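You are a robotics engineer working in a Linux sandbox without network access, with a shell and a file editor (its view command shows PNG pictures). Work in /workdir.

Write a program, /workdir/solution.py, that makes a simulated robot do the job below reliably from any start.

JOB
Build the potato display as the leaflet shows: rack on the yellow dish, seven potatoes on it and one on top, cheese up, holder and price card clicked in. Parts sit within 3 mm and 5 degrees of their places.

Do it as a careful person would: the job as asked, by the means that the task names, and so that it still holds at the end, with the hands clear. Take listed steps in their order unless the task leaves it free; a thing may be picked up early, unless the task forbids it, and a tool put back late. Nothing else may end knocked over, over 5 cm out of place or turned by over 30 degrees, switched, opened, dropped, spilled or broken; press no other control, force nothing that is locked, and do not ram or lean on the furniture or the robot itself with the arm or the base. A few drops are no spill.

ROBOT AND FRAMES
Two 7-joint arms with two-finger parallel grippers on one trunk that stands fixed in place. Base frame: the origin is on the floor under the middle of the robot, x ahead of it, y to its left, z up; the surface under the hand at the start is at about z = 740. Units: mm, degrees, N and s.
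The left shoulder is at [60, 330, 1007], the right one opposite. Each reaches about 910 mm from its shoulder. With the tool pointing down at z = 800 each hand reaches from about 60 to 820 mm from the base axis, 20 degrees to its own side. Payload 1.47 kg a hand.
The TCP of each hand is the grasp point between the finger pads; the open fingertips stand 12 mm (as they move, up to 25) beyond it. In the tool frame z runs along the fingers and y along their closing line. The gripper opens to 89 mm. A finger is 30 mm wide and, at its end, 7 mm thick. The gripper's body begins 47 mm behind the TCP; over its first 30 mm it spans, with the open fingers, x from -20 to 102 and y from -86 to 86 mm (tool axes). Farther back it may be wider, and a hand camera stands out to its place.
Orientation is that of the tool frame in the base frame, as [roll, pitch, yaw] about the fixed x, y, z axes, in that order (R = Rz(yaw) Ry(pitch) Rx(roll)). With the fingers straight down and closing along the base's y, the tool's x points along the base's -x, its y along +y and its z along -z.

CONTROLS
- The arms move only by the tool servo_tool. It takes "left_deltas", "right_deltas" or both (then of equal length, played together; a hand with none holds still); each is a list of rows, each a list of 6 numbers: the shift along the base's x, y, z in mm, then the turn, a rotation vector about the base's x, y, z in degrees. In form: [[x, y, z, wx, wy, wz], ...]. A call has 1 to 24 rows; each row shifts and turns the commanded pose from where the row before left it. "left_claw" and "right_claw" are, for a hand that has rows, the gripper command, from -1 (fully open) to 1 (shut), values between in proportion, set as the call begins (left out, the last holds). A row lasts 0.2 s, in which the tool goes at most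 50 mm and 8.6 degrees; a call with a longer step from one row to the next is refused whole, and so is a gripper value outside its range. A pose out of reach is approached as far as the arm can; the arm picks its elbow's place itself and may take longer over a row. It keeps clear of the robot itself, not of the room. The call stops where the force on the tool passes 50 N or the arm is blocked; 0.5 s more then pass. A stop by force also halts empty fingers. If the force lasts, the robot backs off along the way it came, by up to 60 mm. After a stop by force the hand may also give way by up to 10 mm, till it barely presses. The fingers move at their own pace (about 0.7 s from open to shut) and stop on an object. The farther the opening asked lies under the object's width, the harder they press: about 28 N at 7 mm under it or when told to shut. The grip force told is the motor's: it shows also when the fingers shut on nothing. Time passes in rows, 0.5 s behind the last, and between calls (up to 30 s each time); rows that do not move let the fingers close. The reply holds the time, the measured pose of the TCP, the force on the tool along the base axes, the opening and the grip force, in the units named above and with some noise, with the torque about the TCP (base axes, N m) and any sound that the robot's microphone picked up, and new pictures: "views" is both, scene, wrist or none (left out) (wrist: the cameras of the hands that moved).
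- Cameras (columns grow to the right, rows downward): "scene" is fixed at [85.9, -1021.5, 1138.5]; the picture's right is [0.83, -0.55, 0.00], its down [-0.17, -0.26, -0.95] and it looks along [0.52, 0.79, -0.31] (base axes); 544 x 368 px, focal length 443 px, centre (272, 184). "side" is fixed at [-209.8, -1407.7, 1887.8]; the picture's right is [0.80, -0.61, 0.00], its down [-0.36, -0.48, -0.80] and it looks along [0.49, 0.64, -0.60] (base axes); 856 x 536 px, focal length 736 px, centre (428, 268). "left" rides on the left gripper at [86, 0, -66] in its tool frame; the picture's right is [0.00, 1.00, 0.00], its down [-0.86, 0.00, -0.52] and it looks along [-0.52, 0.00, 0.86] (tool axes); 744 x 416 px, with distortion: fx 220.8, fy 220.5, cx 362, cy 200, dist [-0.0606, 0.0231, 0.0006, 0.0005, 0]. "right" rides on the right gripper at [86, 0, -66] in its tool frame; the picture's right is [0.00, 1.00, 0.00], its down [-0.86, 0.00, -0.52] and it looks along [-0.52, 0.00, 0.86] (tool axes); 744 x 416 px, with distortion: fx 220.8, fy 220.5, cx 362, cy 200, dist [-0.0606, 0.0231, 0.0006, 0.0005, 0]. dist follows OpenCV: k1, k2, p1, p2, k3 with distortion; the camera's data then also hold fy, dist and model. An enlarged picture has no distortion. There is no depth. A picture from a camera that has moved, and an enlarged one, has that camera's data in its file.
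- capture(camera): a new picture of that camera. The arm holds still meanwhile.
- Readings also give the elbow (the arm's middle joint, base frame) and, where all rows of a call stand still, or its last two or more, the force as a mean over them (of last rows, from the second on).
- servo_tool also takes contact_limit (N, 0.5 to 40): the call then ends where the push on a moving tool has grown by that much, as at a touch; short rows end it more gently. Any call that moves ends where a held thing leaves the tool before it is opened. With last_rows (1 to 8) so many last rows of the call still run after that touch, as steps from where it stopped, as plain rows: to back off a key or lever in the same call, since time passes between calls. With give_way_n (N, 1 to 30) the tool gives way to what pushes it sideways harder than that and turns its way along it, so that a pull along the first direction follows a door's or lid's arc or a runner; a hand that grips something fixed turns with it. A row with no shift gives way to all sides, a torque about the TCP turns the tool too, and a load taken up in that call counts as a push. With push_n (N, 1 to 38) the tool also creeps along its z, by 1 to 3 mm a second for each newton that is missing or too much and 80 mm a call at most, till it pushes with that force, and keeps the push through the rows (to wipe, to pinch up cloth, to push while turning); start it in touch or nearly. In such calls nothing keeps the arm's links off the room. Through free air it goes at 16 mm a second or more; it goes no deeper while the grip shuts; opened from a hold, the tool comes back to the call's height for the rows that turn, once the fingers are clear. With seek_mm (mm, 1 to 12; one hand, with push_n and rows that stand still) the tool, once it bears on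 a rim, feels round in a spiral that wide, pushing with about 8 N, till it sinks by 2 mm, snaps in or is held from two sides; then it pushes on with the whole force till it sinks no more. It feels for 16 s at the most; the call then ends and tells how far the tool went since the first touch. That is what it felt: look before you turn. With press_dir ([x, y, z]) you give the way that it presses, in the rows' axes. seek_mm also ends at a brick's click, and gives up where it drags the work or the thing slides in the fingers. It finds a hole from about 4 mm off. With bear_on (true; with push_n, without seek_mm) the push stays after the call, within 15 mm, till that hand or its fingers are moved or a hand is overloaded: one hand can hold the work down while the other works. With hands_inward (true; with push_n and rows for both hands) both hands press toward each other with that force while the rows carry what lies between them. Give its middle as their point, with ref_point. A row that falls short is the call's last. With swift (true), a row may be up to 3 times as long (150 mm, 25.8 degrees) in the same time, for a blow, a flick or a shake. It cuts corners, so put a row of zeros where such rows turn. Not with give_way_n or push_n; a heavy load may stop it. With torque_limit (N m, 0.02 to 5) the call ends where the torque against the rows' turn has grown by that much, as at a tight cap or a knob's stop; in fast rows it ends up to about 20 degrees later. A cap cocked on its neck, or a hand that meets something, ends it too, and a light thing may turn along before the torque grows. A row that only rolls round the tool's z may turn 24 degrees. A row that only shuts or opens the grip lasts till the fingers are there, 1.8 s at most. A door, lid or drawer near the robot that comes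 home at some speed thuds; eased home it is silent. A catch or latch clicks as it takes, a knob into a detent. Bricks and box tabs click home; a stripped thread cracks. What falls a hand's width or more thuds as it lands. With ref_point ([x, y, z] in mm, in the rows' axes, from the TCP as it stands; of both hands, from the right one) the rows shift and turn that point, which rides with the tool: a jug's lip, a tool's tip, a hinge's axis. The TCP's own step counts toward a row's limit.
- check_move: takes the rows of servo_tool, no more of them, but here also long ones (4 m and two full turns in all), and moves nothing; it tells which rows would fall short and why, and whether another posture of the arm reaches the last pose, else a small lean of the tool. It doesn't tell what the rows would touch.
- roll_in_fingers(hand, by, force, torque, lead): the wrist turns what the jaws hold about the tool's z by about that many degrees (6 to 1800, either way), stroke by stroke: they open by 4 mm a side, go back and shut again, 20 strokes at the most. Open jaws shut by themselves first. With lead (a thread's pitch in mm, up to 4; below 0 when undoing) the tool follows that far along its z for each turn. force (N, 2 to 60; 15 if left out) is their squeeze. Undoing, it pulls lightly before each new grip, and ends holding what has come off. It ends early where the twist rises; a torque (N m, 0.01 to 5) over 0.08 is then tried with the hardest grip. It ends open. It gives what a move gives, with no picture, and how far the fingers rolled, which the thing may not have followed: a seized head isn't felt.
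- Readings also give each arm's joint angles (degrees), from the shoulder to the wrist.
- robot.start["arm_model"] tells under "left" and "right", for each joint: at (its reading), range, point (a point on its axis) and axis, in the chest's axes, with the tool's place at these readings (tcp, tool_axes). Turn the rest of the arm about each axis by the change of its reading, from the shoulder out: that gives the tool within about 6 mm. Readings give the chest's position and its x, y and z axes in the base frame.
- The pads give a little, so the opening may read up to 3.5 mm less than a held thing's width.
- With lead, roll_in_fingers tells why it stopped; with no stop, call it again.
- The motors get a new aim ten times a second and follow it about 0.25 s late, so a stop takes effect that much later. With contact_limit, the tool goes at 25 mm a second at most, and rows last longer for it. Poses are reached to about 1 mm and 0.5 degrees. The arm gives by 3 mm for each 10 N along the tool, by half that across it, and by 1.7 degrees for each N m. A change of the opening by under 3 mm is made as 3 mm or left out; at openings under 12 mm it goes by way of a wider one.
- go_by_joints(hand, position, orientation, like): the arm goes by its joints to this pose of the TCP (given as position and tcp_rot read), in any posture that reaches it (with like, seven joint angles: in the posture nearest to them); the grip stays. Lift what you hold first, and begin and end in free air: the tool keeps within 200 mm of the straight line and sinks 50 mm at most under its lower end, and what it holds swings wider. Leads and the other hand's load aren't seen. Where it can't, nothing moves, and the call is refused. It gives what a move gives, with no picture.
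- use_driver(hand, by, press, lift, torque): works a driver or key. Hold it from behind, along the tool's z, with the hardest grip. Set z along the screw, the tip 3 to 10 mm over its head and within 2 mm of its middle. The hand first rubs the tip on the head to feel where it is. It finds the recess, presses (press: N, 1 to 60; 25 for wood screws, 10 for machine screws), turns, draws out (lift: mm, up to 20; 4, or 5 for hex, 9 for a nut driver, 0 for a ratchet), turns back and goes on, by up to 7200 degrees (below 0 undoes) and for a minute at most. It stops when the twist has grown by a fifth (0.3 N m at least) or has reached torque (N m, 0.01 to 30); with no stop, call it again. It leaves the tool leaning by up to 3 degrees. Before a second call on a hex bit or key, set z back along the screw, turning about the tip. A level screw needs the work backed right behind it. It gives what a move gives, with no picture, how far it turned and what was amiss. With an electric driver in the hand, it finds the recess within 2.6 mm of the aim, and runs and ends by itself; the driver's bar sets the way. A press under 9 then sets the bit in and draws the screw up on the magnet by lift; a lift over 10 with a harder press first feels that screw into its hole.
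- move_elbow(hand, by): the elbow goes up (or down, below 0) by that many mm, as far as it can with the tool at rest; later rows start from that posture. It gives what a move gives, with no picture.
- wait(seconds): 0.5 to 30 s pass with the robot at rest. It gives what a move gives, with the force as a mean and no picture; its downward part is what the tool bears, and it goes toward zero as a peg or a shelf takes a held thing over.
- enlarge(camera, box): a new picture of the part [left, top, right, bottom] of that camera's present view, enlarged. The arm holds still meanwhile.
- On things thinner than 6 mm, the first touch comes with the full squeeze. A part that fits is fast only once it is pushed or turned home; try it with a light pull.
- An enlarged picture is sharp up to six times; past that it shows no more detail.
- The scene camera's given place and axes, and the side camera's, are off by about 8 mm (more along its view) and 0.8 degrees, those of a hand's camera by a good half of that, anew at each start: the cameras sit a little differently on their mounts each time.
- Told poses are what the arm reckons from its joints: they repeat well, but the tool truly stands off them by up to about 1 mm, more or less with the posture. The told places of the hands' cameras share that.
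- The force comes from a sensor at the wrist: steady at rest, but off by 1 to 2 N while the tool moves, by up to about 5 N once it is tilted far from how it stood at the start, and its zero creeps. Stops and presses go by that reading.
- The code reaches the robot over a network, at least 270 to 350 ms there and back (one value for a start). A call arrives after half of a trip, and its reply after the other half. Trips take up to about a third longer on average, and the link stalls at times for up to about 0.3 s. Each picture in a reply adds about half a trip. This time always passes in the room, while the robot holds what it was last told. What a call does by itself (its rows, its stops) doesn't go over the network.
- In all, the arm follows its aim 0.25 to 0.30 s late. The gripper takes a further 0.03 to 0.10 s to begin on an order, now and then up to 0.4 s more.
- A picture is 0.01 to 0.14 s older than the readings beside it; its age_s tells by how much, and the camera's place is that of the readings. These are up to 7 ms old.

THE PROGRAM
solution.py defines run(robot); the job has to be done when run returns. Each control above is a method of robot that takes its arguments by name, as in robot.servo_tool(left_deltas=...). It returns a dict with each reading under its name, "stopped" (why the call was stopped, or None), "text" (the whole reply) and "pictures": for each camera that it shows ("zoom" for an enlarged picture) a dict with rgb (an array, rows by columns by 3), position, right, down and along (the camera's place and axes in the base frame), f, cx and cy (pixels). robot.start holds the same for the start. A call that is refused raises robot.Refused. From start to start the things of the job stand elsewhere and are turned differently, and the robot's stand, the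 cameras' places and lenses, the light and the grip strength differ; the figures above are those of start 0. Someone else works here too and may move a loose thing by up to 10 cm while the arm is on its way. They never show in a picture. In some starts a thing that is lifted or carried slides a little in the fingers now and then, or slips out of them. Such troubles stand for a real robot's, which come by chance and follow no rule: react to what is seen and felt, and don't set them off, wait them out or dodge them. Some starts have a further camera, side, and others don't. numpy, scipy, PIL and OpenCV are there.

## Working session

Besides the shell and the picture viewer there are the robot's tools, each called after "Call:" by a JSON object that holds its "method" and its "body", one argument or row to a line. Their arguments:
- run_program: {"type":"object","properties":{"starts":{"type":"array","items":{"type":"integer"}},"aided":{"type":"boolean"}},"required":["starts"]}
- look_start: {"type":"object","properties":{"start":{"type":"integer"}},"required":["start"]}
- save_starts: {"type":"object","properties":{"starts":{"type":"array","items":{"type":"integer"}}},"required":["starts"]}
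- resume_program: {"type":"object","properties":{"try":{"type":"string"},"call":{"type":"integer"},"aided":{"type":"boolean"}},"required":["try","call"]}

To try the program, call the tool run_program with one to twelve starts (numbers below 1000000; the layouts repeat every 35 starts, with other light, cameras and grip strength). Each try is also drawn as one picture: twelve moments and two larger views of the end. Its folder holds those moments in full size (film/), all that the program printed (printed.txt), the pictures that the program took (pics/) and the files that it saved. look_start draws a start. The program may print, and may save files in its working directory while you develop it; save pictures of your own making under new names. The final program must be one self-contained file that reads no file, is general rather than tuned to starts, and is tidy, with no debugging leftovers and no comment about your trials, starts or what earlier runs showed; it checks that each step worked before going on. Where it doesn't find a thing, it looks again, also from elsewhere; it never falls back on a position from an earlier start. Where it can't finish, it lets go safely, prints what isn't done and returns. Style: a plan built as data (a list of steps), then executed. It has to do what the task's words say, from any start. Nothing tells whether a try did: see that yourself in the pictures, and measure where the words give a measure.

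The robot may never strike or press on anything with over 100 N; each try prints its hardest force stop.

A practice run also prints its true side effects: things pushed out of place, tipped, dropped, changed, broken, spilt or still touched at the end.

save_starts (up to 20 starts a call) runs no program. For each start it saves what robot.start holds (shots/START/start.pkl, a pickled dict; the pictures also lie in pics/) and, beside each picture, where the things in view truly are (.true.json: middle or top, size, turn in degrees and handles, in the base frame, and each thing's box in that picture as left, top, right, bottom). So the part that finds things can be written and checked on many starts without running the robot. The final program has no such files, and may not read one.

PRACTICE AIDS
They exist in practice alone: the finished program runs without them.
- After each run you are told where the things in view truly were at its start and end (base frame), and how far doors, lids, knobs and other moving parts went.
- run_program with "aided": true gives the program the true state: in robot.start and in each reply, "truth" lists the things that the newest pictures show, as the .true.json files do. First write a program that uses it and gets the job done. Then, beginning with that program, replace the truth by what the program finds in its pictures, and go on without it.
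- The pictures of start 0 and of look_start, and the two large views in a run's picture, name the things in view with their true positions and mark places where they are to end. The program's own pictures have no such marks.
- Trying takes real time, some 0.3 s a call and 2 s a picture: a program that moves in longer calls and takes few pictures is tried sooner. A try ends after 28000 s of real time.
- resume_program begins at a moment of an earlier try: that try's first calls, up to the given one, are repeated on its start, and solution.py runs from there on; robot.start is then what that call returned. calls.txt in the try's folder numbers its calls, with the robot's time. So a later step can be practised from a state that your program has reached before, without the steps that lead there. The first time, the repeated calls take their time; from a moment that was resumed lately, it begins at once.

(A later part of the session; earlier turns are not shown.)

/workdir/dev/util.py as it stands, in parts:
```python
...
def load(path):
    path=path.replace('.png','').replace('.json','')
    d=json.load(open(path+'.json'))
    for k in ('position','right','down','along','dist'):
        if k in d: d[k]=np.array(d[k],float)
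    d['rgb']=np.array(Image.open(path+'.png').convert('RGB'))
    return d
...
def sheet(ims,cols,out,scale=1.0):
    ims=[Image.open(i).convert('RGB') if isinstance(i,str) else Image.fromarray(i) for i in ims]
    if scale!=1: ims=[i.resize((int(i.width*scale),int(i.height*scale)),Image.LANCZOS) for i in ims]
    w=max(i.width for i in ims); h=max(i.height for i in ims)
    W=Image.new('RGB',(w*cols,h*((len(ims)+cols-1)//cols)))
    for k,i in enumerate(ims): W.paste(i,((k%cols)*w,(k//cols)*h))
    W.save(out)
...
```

```bash
cd /workdir && ls && ls dev && ls runs && cat dev/util.py && cat dev/motion0.py && cat dev/e7.py
```

```text
dev
pics
runs
shots
solution.py
start0
base0.py
e1.py
e2.py
e3.py
e4.py
e5.py
e6.py
e7.py
kin.py
leaf.py
leafH0.npy
leaf_rect.png
motion0.py
reach.py
util.py
002_start10
003_start0
004_start0
005_start0
006_start0
007_start0
008_start0
009_start1
009_start10
009_start11
009_start12
009_start2
009_start3
009_start4
009_start5
009_start6
009_start7
009_start8
009_start9
import json, glob, pickle, os
import numpy as np, cv2
from PIL import Image
def load(path):
    path=path.replace('.png','').replace('.json','')
    d=json.load(open(path+'.json'))
    for k in ('position','right','down','along','dist'):
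        if k in d: d[k]=np.array(d[k],float)
    d['rgb']=np.array(Image.open(path+'.png').convert('RGB'))
    return d
def Rcam(p):
    R=np.array([p['right'],p['down'],p['along']],float)
    u,s,vt=np.linalg.svd(R); return u@vt
def K(p): return np.array([[p['f'],0,p['cx']],[0,p.get('fy',p['f']),p['cy']],[0,0,1.]])
def proj(p,X):
    X=np.atleast_2d(np.asarray(X,float)); c=(X-p['position'])@Rcam(p).T
    x=c[:,0]/c[:,2]; y=c[:,1]/c[:,2]
    if p.get('dist') is not None:
        k1,k2,p1,p2,k3=p['dist']; r2=x*x+y*y; g=1+k1*r2+k2*r2*r2+k3*r2**3
        x,y=x*g+2*p1*x*y+p2*(r2+2*x*x), y*g+p1*(r2+2*y*y)+2*p2*x*y
    return np.c_[p['f']*x+p['cx'],p.get('fy',p['f'])*y+p['cy']]
def rays(p,uv):
    uv=np.atleast_2d(np.asarray(uv,float))
    d=p.get('dist')
    n=cv2.undistortPointsIter(uv.reshape(-1,1,2),K(p),None if d is None else np.array(d),None,None,(3,50,1e-9)).reshape(-1,2)
    r=np.c_[n,np.ones(len(n))]@Rcam(p)
    return r/np.linalg.norm(r,axis=1,keepdims=True)
def back(p,uv,z):
    r=rays(p,uv); t=(z-p['position'][2])/r[:,2]
    return p['position']+r*t[:,None]
def tri(obs):
    A=np.zeros((3,3)); b=np.zeros(3)
    for p,uv in obs:
        r=rays(p,uv)[0]; M=np.eye(3)-np.outer(r,r); A+=M; b+=M@p['position']
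    return np.linalg.solve(A,b)
def sheet(ims,cols,out,scale=1.0):
    ims=[Image.open(i).convert('RGB') if isinstance(i,str) else Image.fromarray(i) for i in ims]
    if scale!=1: ims=[i.resize((int(i.width*scale),int(i.height*scale)),Image.LANCZOS) for i in ims]
    w=max(i.width for i in ims); h=max(i.height for i in ims)
    W=Image.new('RGB',(w*cols,h*((len(ims)+cols-1)//cols)))
    for k,i in enumerate(ims): W.paste(i,((k%cols)*w,(k//cols)*h))
    W.save(out)
def truth(s):
    things={}
    for f in glob.glob(f'/workdir/shots/{s}/pics/*.true.json'):
        for t in json.load(open(f))['things']: things[(t['name'],tuple(t['centre']))]=t
    return list(things.values())
import numpy as np, cv2, json
from scipy.spatial.transform import Rotation
from PIL import Image
SHOULDER={'right':np.array([60.,-330,1007]),'left':np.array([60.,330,1007])}
CAM_AT=np.array([86.,0,-66]); CAM_ALONG=np.array([-0.5185,0,0.855])
def turn(axis,deg): return Rotation.from_euler(axis,deg,degrees=True).as_matrix()
def wrap(a,period=360): return (a+period/2)%period-period/2
def heading(deg): return turn('z',deg)[:,0]
def up(h): return np.array([0.,0.,h])
def at(p,z): return np.array([p[0],p[1],z],float)
def tool(psi,tilt=0): return turn('z',psi)@turn('y',-tilt)@np.diag([1.,-1,-1])
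def psi_of(R): return np.degrees(np.arctan2(R[0,1],-R[1,1]))
def stretch(h,p,R):
    z=R[:,2]; c=p-247*z-SHOULDER[h]; a=c@z
    return np.hypot(a,np.linalg.norm(c-a*z)-76)
class Hand:
    def __init__(s,robot,name):
        s.robot=robot; s.name=name; s.reply=robot.start; s.sync(); s.psi=180 if name=='right' else -180
    def read(s,k): return s.reply[s.name+'_'+k]
    @property
    def p(s): return np.array(s.read('position'),float)
    @property
    def R(s): return Rotation.from_euler('xyz',s.read('tcp_rot'),degrees=True).as_matrix()
    def sync(s): s.aim=(s.p,s.R)
    def notes(s): return [l for l in s.reply['text'].split('\n') if 'joints allow' not in l and not l.startswith(('left_','right_','chest','clock'))]
    def say(s,t): print(t,s.name,s.reply['clock'],s.read('position'),'F',s.read('contact_force'),'w',s.read('width'),s.read('gripper_force'),np.round(s.read('joint angles')).astype(int).tolist(),s.notes())
    def send(s,rows,width=None,**kw):
        if width is not None: kw[s.name+'_claw']=float(np.clip(1-2*width/88.7,-1,1))
        s.reply=s.robot.servo_tool(**{s.name+'_deltas':rows},**kw)
    def go(s,p,R=None,step=40,spin=7,width=None,**kw):
        p0,R0=s.aim; R=R0 if R is None else R; p=np.array(p,float)
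        d=p-SHOULDER[s.name]; mid=np.degrees(np.arctan2(d[1],d[0]))+(-25 if s.name=='right' else 25)
        a=s.psi+wrap(psi_of(R0)-s.psi); b=mid+wrap(psi_of(R)-mid)
        if abs(wrap(b-a))<25: b=a+wrap(b-a)
        L0=turn('z',-a)@R0; w=Rotation.from_matrix(turn('z',-b)@R@L0.T).as_rotvec()
        n=int(max(1,np.ceil(np.linalg.norm(p-p0)/step),np.ceil(np.hypot(b-a,np.degrees(np.linalg.norm(w)))/spin)))
        Rs=[turn('z',a+(b-a)*k/n)@Rotation.from_rotvec(w*k/n).as_matrix()@L0 for k in range(n+1)]
        rows=[[*map(float,(p-p0)/n),*map(float,Rotation.from_matrix(Rs[k+1]@Rs[k].T).as_rotvec(degrees=True))] for k in range(n)]
        for k in range(0,n,24):
            s.send(rows[k:k+24],width,**kw)
            if s.reply['stopped'] or 'out of reach' in s.reply['text']:
                s.sync(); s.psi=a+(b-a)*min(n,k+12)/n
                if 'as much as was asked' not in s.reply['text']: s.say('STOP')
                return False
            if s.notes(): s.say('NOTE')
        s.aim=(p,R); s.psi=b
        e=np.linalg.norm(s.p-p)
        if e>2.5: s.say('ERR %.1f'%e)
        return True
    def grip(s,width): s.send([[0]*6]*2,width)
    def look_from(s,eye,R,**kw): return s.go(np.array(eye)-R@CAM_AT,R,**kw)
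    def look_at(s,X,dist,R,**kw): return s.look_from(np.array(X)-dist*R@CAM_ALONG,R,**kw)
    def keep(s,r,key,name):
        p=r['pictures'][key]; s.truth=r.get('truth')
        if name:
            Image.fromarray(p['rgb']).save(name+'.png')
            d={k:(v.tolist() if hasattr(v,'tolist') else v) for k,v in p.items() if k!='rgb'}
            d['tcp']=s.read('position'); d['rot']=s.read('tcp_rot'); d['width']=s.read('width'); d['truth']=r.get('truth')
            json.dump(d,open(name+'.json','w'))
        return p
    def cap(s,name=None): return s.keep(s.robot.capture(camera=s.name),s.name,name)
    def zoom(s,X,half,name=None):
        R=s.R; eye=s.p+R@CAM_AT; al=R@CAM_ALONG; ri=R[:,1]; q=np.array([ri,np.cross(al,ri),al])@(np.array(X)-eye)
        u=362+220.8*q[0]/q[2]; v=200+220.8*q[1]/q[2]; h=220.8*half/q[2]
        return s.keep(s.robot.enlarge(camera=s.name,box=[int(max(0,u-h)),int(max(0,v-h)),int(min(744,u+h)),int(min(416,v+h))]),'zoom',name)
    def find(s,name,near=None):
        T=[t for t in s.truth if t['name']==name]
        if near is not None: T.sort(key=lambda t:np.hypot(*(np.array(t['centre'][:2])-near[:2])))
        return T[0] if T else None
def short(t): return None if t is None else (t['centre'],t['yaw'],t['tilt'])
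def run(robot):
    R=Hand(robot,'right'); L=Hand(robot,'left')
    T=robot.start['truth']; g=lambda n:[t for t in T if t['name']==n]
    L.go([330,330,1080],tool(0,20))
    R.look_from([480,-350,1200],tool(0,31)); R.cap('survey')
    print('leaflet',short(R.find('leaflet')),'block',short(R.find('slotted block')))
    k=R.find('potato rack'); d=R.find('square yellow dish')
    R.zoom(at(k['centre'],760),220,'rack_far')
    R.look_at(at(d['centre'],811)+[-20,0,0],290,tool(0,31)); R.cap('dish_w'); d=R.find('square yellow dish'); R.zoom(at(d['centre'],811),160,'dish_z')
    for it in range(3):
        R.look_at(at(k['centre'],760)+[-20,0,0],300,tool(0,31)); R.cap('rack_w'); k2=R.find('potato rack')
        if np.allclose(k2['centre'],k['centre'],atol=3): break
        print('MOVED rack',short(k),short(k2)); k=k2
    R.zoom(at(k['centre'],760),175,'rack_z')
    for it in range(3):
        side=90 if abs(wrap(k['yaw']+90+45))<160 else -90
        tab=at(k['centre'],786)+117*heading(k['yaw']); G=tool(k['yaw']+side)
        R.go(at(tab,940),G,width=30); R.go(at(tab,840)); R.cap('rack_hover'); k2=R.find('potato rack')
        if np.allclose(k2['centre'],k['centre'],atol=3): break
        print('MOVED rack',short(k),short(k2)); k=k2; R.go(at(tab,940))
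    R.go(tab,step=15); R.grip(0); R.cap('rack_grip'); print('rack gripped',short(k),short(R.find('potato rack')))
    R.go(at(tab,936),step=20); R.cap('rack_up'); print('rack up',short(R.find('potato rack'))); R.say('up')
    d=R.find('square yellow dish') or d
    yaw=-90+wrap(d['yaw'],90)
    for f in (0.33,0.67,1):
        y=k['yaw']+wrap(yaw-k['yaw'])*f; c=np.array(k['centre'])*(1-f)+np.array(d['centre'])*f
        R.go(at(c+117*heading(y),936),tool(y+side),step=30)
    tab=at(d['centre'],841)+117*heading(yaw)
    R.go(tab+up(25)); R.cap('rack_over'); print('rack over',short(R.find('potato rack')),short(R.find('square yellow dish')),short(d))
    R.go(tab-up(5),step=5,contact_limit=2); R.cap('rack_down'); R.say('down'); R.grip(30); R.go(at(tab,950))
    R.look_at(at(d['centre'],811)+[-20,0,0],290,tool(0,31)); R.zoom(at(d['centre'],811),160,'rack_on'); k=R.find('potato rack'); print('rack on',short(k))
    P=sorted(g('cheese potato'),key=lambda t:np.hypot(t['centre'][0]-60,t['centre'][1]+330))
    places=[(47.4,69),(-47.4,69),(76,0),(0,0)]
    for i,(t,pl) in enumerate(zip(P,places)):
        if stretch('right',at(t['centre'],900),tool(0))>630: break
        for it in range(3):
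            R.go(at(t['centre'],900),tool(wrap(t['yaw'],180)),width=76); R.zoom(at(t['centre'],780),50,'pot%d_a'%i); t2=R.find('cheese potato',np.array(t['centre']))
            if np.allclose(t2['centre'],t['centre'],atol=3): break
            print('MOVED potato',short(t),short(t2)); t=t2
        R.go(at(t['centre'],780),step=25); R.grip(40); R.go(at(t['centre'],890),step=25)
        q=at(k['centre'],851)+turn('z',k['yaw'])@[pl[0],pl[1],0]
        R.go(at(q,890),tool(wrap(t['yaw'],180)+wrap(k['yaw']-t['yaw'])),step=30); R.go(q+up(20))
        R.zoom(R.p,36,'pot%d_b'%i); R.cap('pot%d_c'%i); print('potato in hand',short(R.find('cheese potato',q)),q.round(),R.read('width'))
        R.go(q-up(8),step=4,contact_limit=2); R.grip(62); R.go(at(q,920)); R.zoom(at(q,850),50,'pot%d_d'%i)
        print('potato placed',short(R.find('cheese potato',q)))
```

```bash
cd /workdir && cat dev/kin.py && cat dev/reach.py && cat dev/leaf.py && ls runs/009_start1 | head -100 && ls runs/008_start0
```

```text
import numpy as np, pickle
from scipy.spatial.transform import Rotation as Rot
from scipy.optimize import least_squares
def Rz(a): return Rot.from_euler('z',a,degrees=True).as_matrix()
def tool(psi,tilt=0,az=0):
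    ax=np.array([-np.sin(np.radians(az)),np.cos(np.radians(az)),0])
    return Rot.from_rotvec(-tilt*ax,degrees=True).as_matrix()@Rz(psi)@np.diag([1.,-1,-1])
class Arm:
    def __init__(s,start,h):
        m=start['arm_model'][h]; s.at=np.array(m['at']); s.rng=np.array(m['range']); s.pt=np.array(m['point'])+start['chest position']; s.ax=np.array(m['axis']); s.ax/=np.linalg.norm(s.ax,axis=1)[:,None]
        s.tcp=np.array(m['tcp'])+start['chest position']; s.R=np.array(m['tool_axes']).T
    def fk(s,q):
        R=np.eye(3); t=np.zeros(3); P=[];A=[]
        for i in range(7):
            P.append(R@s.pt[i]+t); A.append(R@s.ax[i])
            Q=Rot.from_rotvec(s.ax[i]*(q[i]-s.at[i]),degrees=True).as_matrix()
            t=t+R@(s.pt[i]-Q@s.pt[i]); R=R@Q
        return R@s.tcp+t,R@s.R,np.array(P),np.array(A)
from util import *
from kin import *
SH={'right':np.array([60,-330,1007.]),'left':np.array([60,330,1007.])}
def stretch(h,p,R):
    z=R[:,2]; c=np.array(p)-247*z-SH[h]; a=c@z; r=np.linalg.norm(c-a*z)
    return np.hypot(a,r-76)
for s in range(20):
    T=truth(s); g=lambda n:[t for t in T if t['name']==n][0]
    d=g('square yellow dish'); hd=g('card holder'); cd=g('cheese potato price card')
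    res=(d['yaw']+90+45)%90-45; D=np.array(d['centre']); so=D+Rz(res)@[107,0,0]
    out=f"{s:2d} dish {D[:2]} {res:4.0f} card_ins "+' '.join('%d'%stretch('right',[so[0],so[1],1020],tool(res+90,t,res+90)) for t in (0,20,35,50,65,80))
    out+=' | hold_ins '+' '.join('%d'%stretch('right',[so[0]-8,so[1],935],tool(res,t,res)) for t in (30,))
    p=D+Rz(res)@[69,47,0]
    out+=' | pot %d'%stretch('right',[p[0],p[1],870],tool(0))
    n=hd['yaw']+90; H=np.array(hd['centre'])
    out+=' | hold_get '+' '.join('%d'%stretch('right',[H[0]-7,H[1],830],tool(n,t,n)) for t in (30,45,60))
    C=np.array(cd['centre'])
    out+=' | card_get '+' '.join('%d'%stretch('right',[C[0],C[1],818],tool(n+90,t,n+90)) for t in (-45,0,20,35))
    print(out)
from util import *
from scipy.optimize import least_squares
from scipy.ndimage import map_coordinates, gaussian_filter
d='../runs/003_start0/'
ps=[load(d+n) for n in ['leaf2','leaf3_0','leaf3_1','leaf3_2','leaf3_3']]
p1=load(d+'leaf1')
# rough: rack frame corners in leaf1 (image upside down). rack x to the right of the leaflet, y up
src=np.array([[1249-744,93],[1038-744,100],[1044-744,307],[1252-744,301]],float)
dst=np.array([[-117.5,-117.5],[117.5,-117.5],[117.5,117.5],[-117.5,117.5]])
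n=(src-[p1['cx'],p1['cy']])/p1['f']
H=cv2.getPerspectiveTransform(dst.astype('f4'),n.astype('f4'))
S=5; E=145
def rect(H):
    xs=np.arange(-E*S,E*S+1)/S; X,Y=np.meshgrid(xs,-xs)
    q=np.stack([X,Y,np.ones_like(X)],-1)@H.T; q=q[...,:2]/q[...,2:]
    acc=np.zeros(X.shape+(3,)); w=np.zeros(X.shape)
    for p in ps:
        u=(q[...,0]*p['f']+p['cx']-0.5).astype('f4'); v=(q[...,1]*p['f']+p['cy']-0.5).astype('f4')
        m=(u>1)&(u<742)&(v>1)&(v<414)
        acc+=cv2.remap(p['rgb'],u,v,cv2.INTER_CUBIC)*m[...,None]; w+=m
    return (acc/np.maximum(w,1)[...,None]).astype('u1')
im=rect(H); Image.fromarray(im).save('../pics/a.png'); np.save('leafH0.npy',H)
for p in ps: print(p['f'],p['cx'],p['cy'])
P=232/19
g=(np.arange(18)-8.5)*P
for it in range(4):
    im=rect(H); G=gaussian_filter(im.astype(float).mean(2),2.5)
    yel=(im[...,0].astype(int)-im[...,2]>70)
    yel=cv2.dilate(yel.astype('u1'),np.ones((71,71)))>0
    A=[];Bq=[]
    for x in g:
        for y in g:
            u=int(round((x+E)*S)); v=int(round((E-y)*S))
            if yel[v,u] or max(abs(x),abs(y))>100 : continue
            w=G[v-22:v+23,u-22:u+23]
            def cen(pr):
                i=np.argmin(pr[1:-1])+1; a,b,c=pr[i-1:i+2]; return i+0.5*(a-c)/(a-2*b+c)-22
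            A.append((x,y)); Bq.append(((u+cen(w.mean(0)))/S-E, E-(v+cen(w.mean(1)))/S))
    A=np.array(A);Bq=np.array(Bq)
    M,inl=cv2.findHomography(A,Bq,cv2.RANSAC,0.4)
    r=cv2.perspectiveTransform(A[None],M)[0]-Bq
    print(len(A),inl.sum(),np.sqrt((r[inl[:,0]>0]**2).mean()))
    H=H@M
im=rect(H); Image.fromarray(im).save('leaf_rect.png')
G=im.astype('f4').mean(2)
def px(x,y): return int(round((x+E)*S)),int(round((E-y)*S))
u,v=px(0,0); T=G[v-85:v+85,u-115:u+115]
for x,y in [(-48,70),(48,70),(-77,0),(0,0),(77,0),(-48,-70),(48,-70)]:
    u,v=px(x,y); W=G[v-115:v+115,u-145:u+145]
    c=cv2.matchTemplate(W,T,cv2.TM_CCOEFF_NORMED); j,i=np.unravel_index(c.argmax(),c.shape)
    di=0.5*(c[j,i-1]-c[j,i+1])/(c[j,i-1]-2*c[j,i]+c[j,i+1]); dj=0.5*(c[j-1,i]-c[j+1,i])/(c[j-1,i]-2*c[j,i]+c[j+1,i])
    print(x+(i+di-30)/S,y-(j+dj-30)/S,c.max())
import matplotlib
calls.txt
dish_w.json
dish_w.png
dish_z.json
dish_z.png
film
film.png
pics
pot0_a.json
pot0_a.png
pot0_b.json
pot0_b.png
pot0_c.json
pot0_c.png
pot0_d.json
pot0_d.png
pot1_a.json
pot1_a.png
pot1_b.json
pot1_b.png
pot1_c.json
pot1_c.png
pot1_d.json
pot1_d.png
printed.txt
rack_down.json
rack_down.png
rack_far.json
rack_far.png
rack_grip.json
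rack_grip.png
rack_hover.json
rack_hover.png
rack_on.json
rack_on.png
rack_over.json
rack_over.png
rack_up.json
rack_up.png
rack_w.json
rack_w.png
rack_z.json
rack_z.png
solution.py
survey.json
survey.png
a13.json
a13.png
a14.json
a14.png
a15.json
a15.png
a16.json
a16.png
a17.json
a17.png
a18.json
a18.png
a19.json
a19.png
a20.json
a20.png
calls.txt
film
film.png
pics
printed.txt
s0.json
s0.png
solution.py
w0.json
w0.png
w1.json
w1.png
w10.json
w10.png
w11.json
w11.png
w12.json
w12.png
w2.json
w2.png
w3.json
w3.png
w4.json
w4.png
w5.json
w5.png
w6.json
w6.png
w7.json
w7.png
w8.json
w8.png
w9.json
w9.png
x.json
x.png
z0.json
z0.png
z1.json
z1.png
z10.json
z10.png
z11.json
z11.png
z12.json
z12.png
z2.json
z2.png
z3.json
z3.png
z4.json
z4.png
z5.json
z5.png
z6.json
z6.png
z7.json
z7.png
z8.json
z8.png
z9.json
z9.png
```

```bash
cd /workdir/dev && python -c "
from util import *
sheet([f'../runs/009_start{s}/survey.png' for s in (1,2,3,4,5,6)],2,'../pics/a.png')
sheet([f'../runs/009_start1/{n}.png' for n in ('dish_w','dish_z','rack_w','rack_z','rack_hover','rack_up','rack_over','rack_on')],2,'../pics/b.png')
"
```

```text
(no output)
```

View /workdir/pics/a.png

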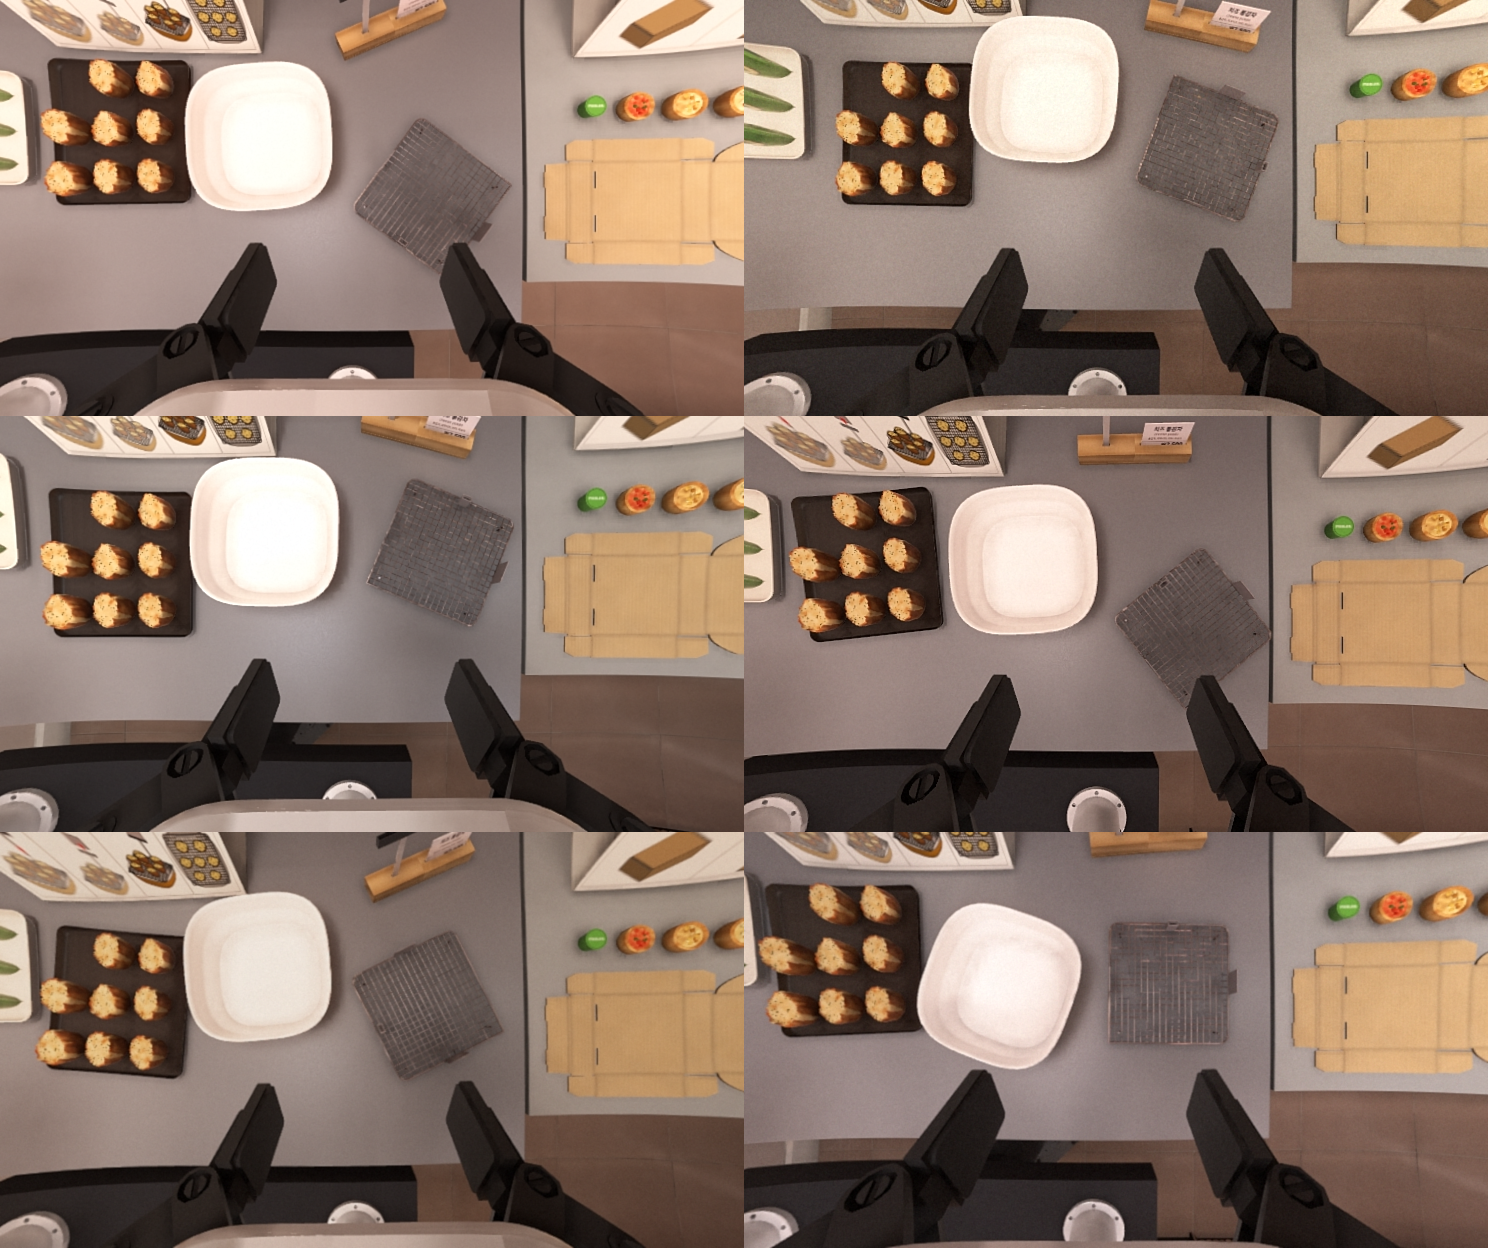

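View /workdir/pics/b.png

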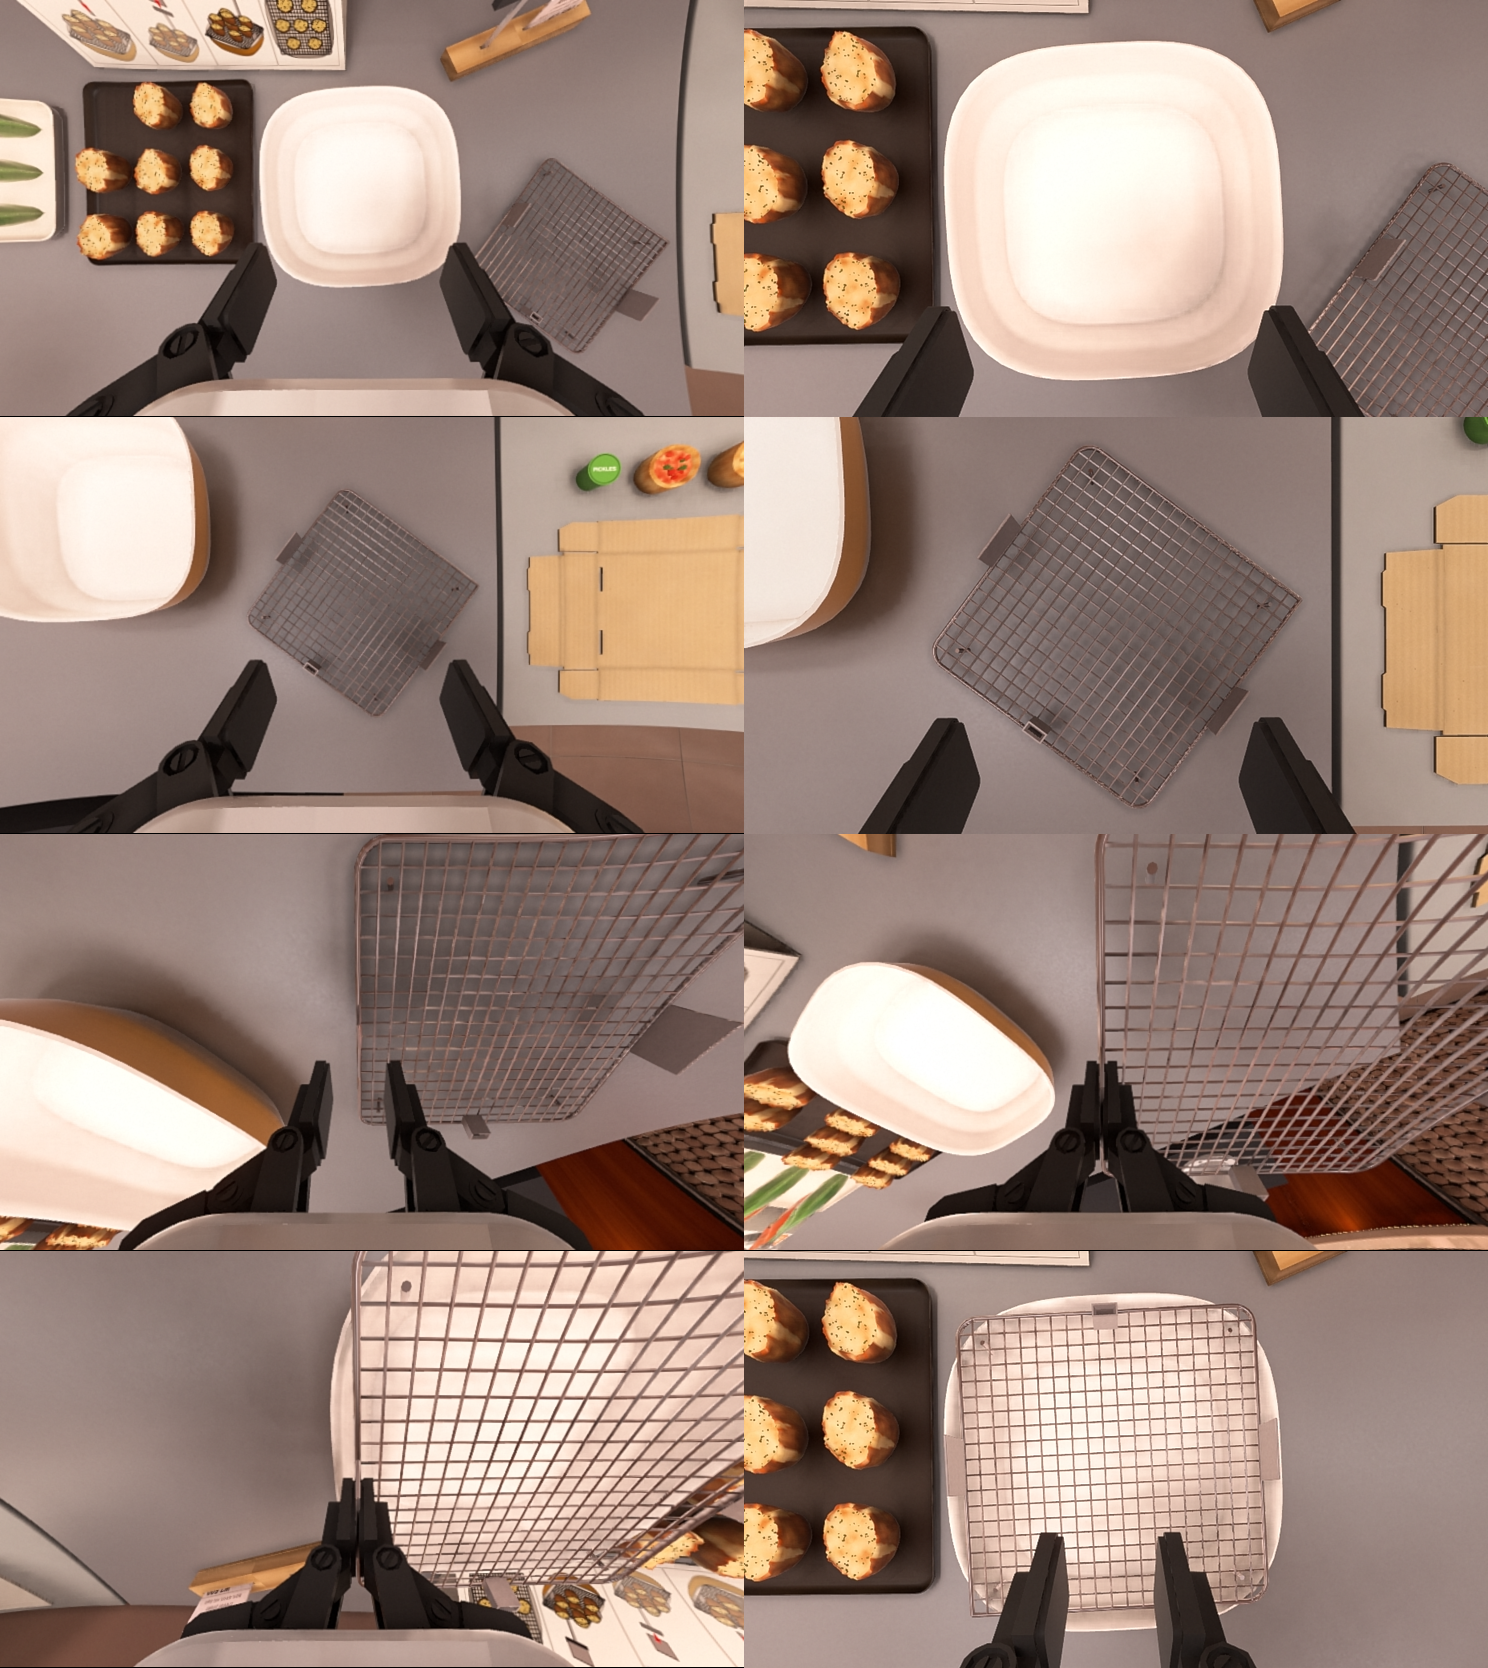

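View /workdir/start0/pics/000_scene.png

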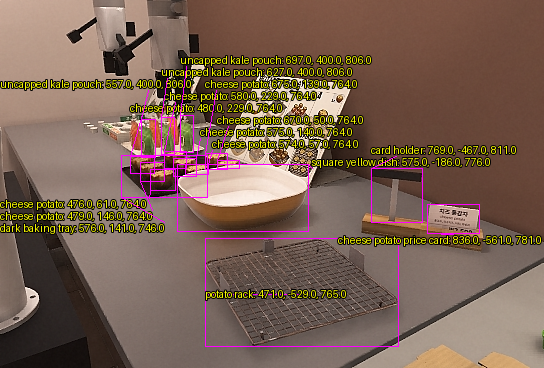

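```bash
cd /workdir/dev && python -c "
from util import *
sheet([f'../runs/009_start{s}/pot0_{n}.png' for s in (1,3,5) for n in 'abcd'],4,'../pics/a.png',0.66)
sheet([f'../runs/008_start0/z{i}.png' for i in range(12)],4,'../pics/b.png',0.66)
for i in range(13):
    p=load(f'../runs/008_start0/z{i}'); print(i,p['rgb'].shape,p['f'],p['cx'],p['cy'],p['position'],p['along'],list(p.keys()) if i==0 else '')
"; ls ../runs/003_start0
```

```text
0 (417, 744, 3) 844.7 373.9 208.3 [475.6  62.6 949.1] [ 0.0052 -0.0091 -1.    ] ['position', 'right', 'down', 'along', 'f', 'cx', 'cy', 'age_s', 'state', 'truth', 'rgb']
1 (417, 744, 3) 844.7 375.8 208.3 [476.6 150.  923.9] [ 0.0021 -0.5206 -0.8538] 
2 (417, 744, 3) 836.8 377.8 210.3 [432.6 105.2 937.5] [ 0.2603 -0.2553 -0.9312] 
3 (417, 744, 3) 844.7 375.8 212.3 [415.2  71.4 937.4] [ 0.3612 -0.0582 -0.9307] 
4 (417, 744, 3) 836.8 375.8 206.4 [520.3 105.4 937.4] [-0.2547 -0.2603 -0.9314] 
5 (417, 744, 3) 844.7 368.1 208.3 [538.5  62.4 937. ] [-0.3661 -0.0043 -0.9306] 
6 (417, 744, 3) 845.5 364.2 208.5 [520.9  17.8 937.4] [-0.256   0.2578 -0.9316] 
7 (417, 744, 3) 844.7 370.1 212.3 [ 4.762e+02 -7.000e-01  9.377e+02] [ 0.0012  0.3652 -0.9309] 
8 (417, 744, 3) 844.7 375.8 216.2 [432.7  17.7 937.7] [ 0.2553  0.2608 -0.931 ] 
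9 (417, 744, 3) 837.6 370.0 206.6 [464.1  48.  947.3] [ 0.0696  0.0724 -0.9949] 
10 (417, 744, 3) 845.5 371.9 204.6 [477.1  61.3 949.8] [-2.e-04  2.e-04 -1.e+00] 
11 (417, 744, 3) 1237.8 372.2 202.6 [ 477.1   61.  1030. ] [-4.e-04 -1.e-04 -1.e+00] 
12 (417, 744, 3) 1253.4 374.8 199.9 [ 476.5   62.  1030.4] [ 7.0e-04  3.1e-03 -1.0e+00] 
calls.txt
dish0.json
dish0.png
dish1.json
dish1.png
film
film.png
hold0.json
hold0.png
hold1.json
hold1.png
hold2.json
hold2.png
hold3.json
hold3.png
leaf0.json
leaf0.png
leaf1.json
leaf1.png
leaf2.json
leaf2.png
leaf3_0.json
leaf3_0.png
leaf3_1.json
leaf3_1.png
leaf3_2.json
leaf3_2.png
leaf3_3.json
leaf3_3.png
leaf4.json
leaf4.png
pics
printed.txt
rack0.json
rack0.png
rack1.json
rack1.png
rack2_0.json
rack2_0.png
rack2_1.json
rack2_1.png
rack2_2.json
rack2_2.png
rack2_3.json
rack2_3.png
rack2_4.json
rack2_4.png
rack2_5.json
rack2_5.png
rack2_6.json
rack2_6.png
solution.py
```

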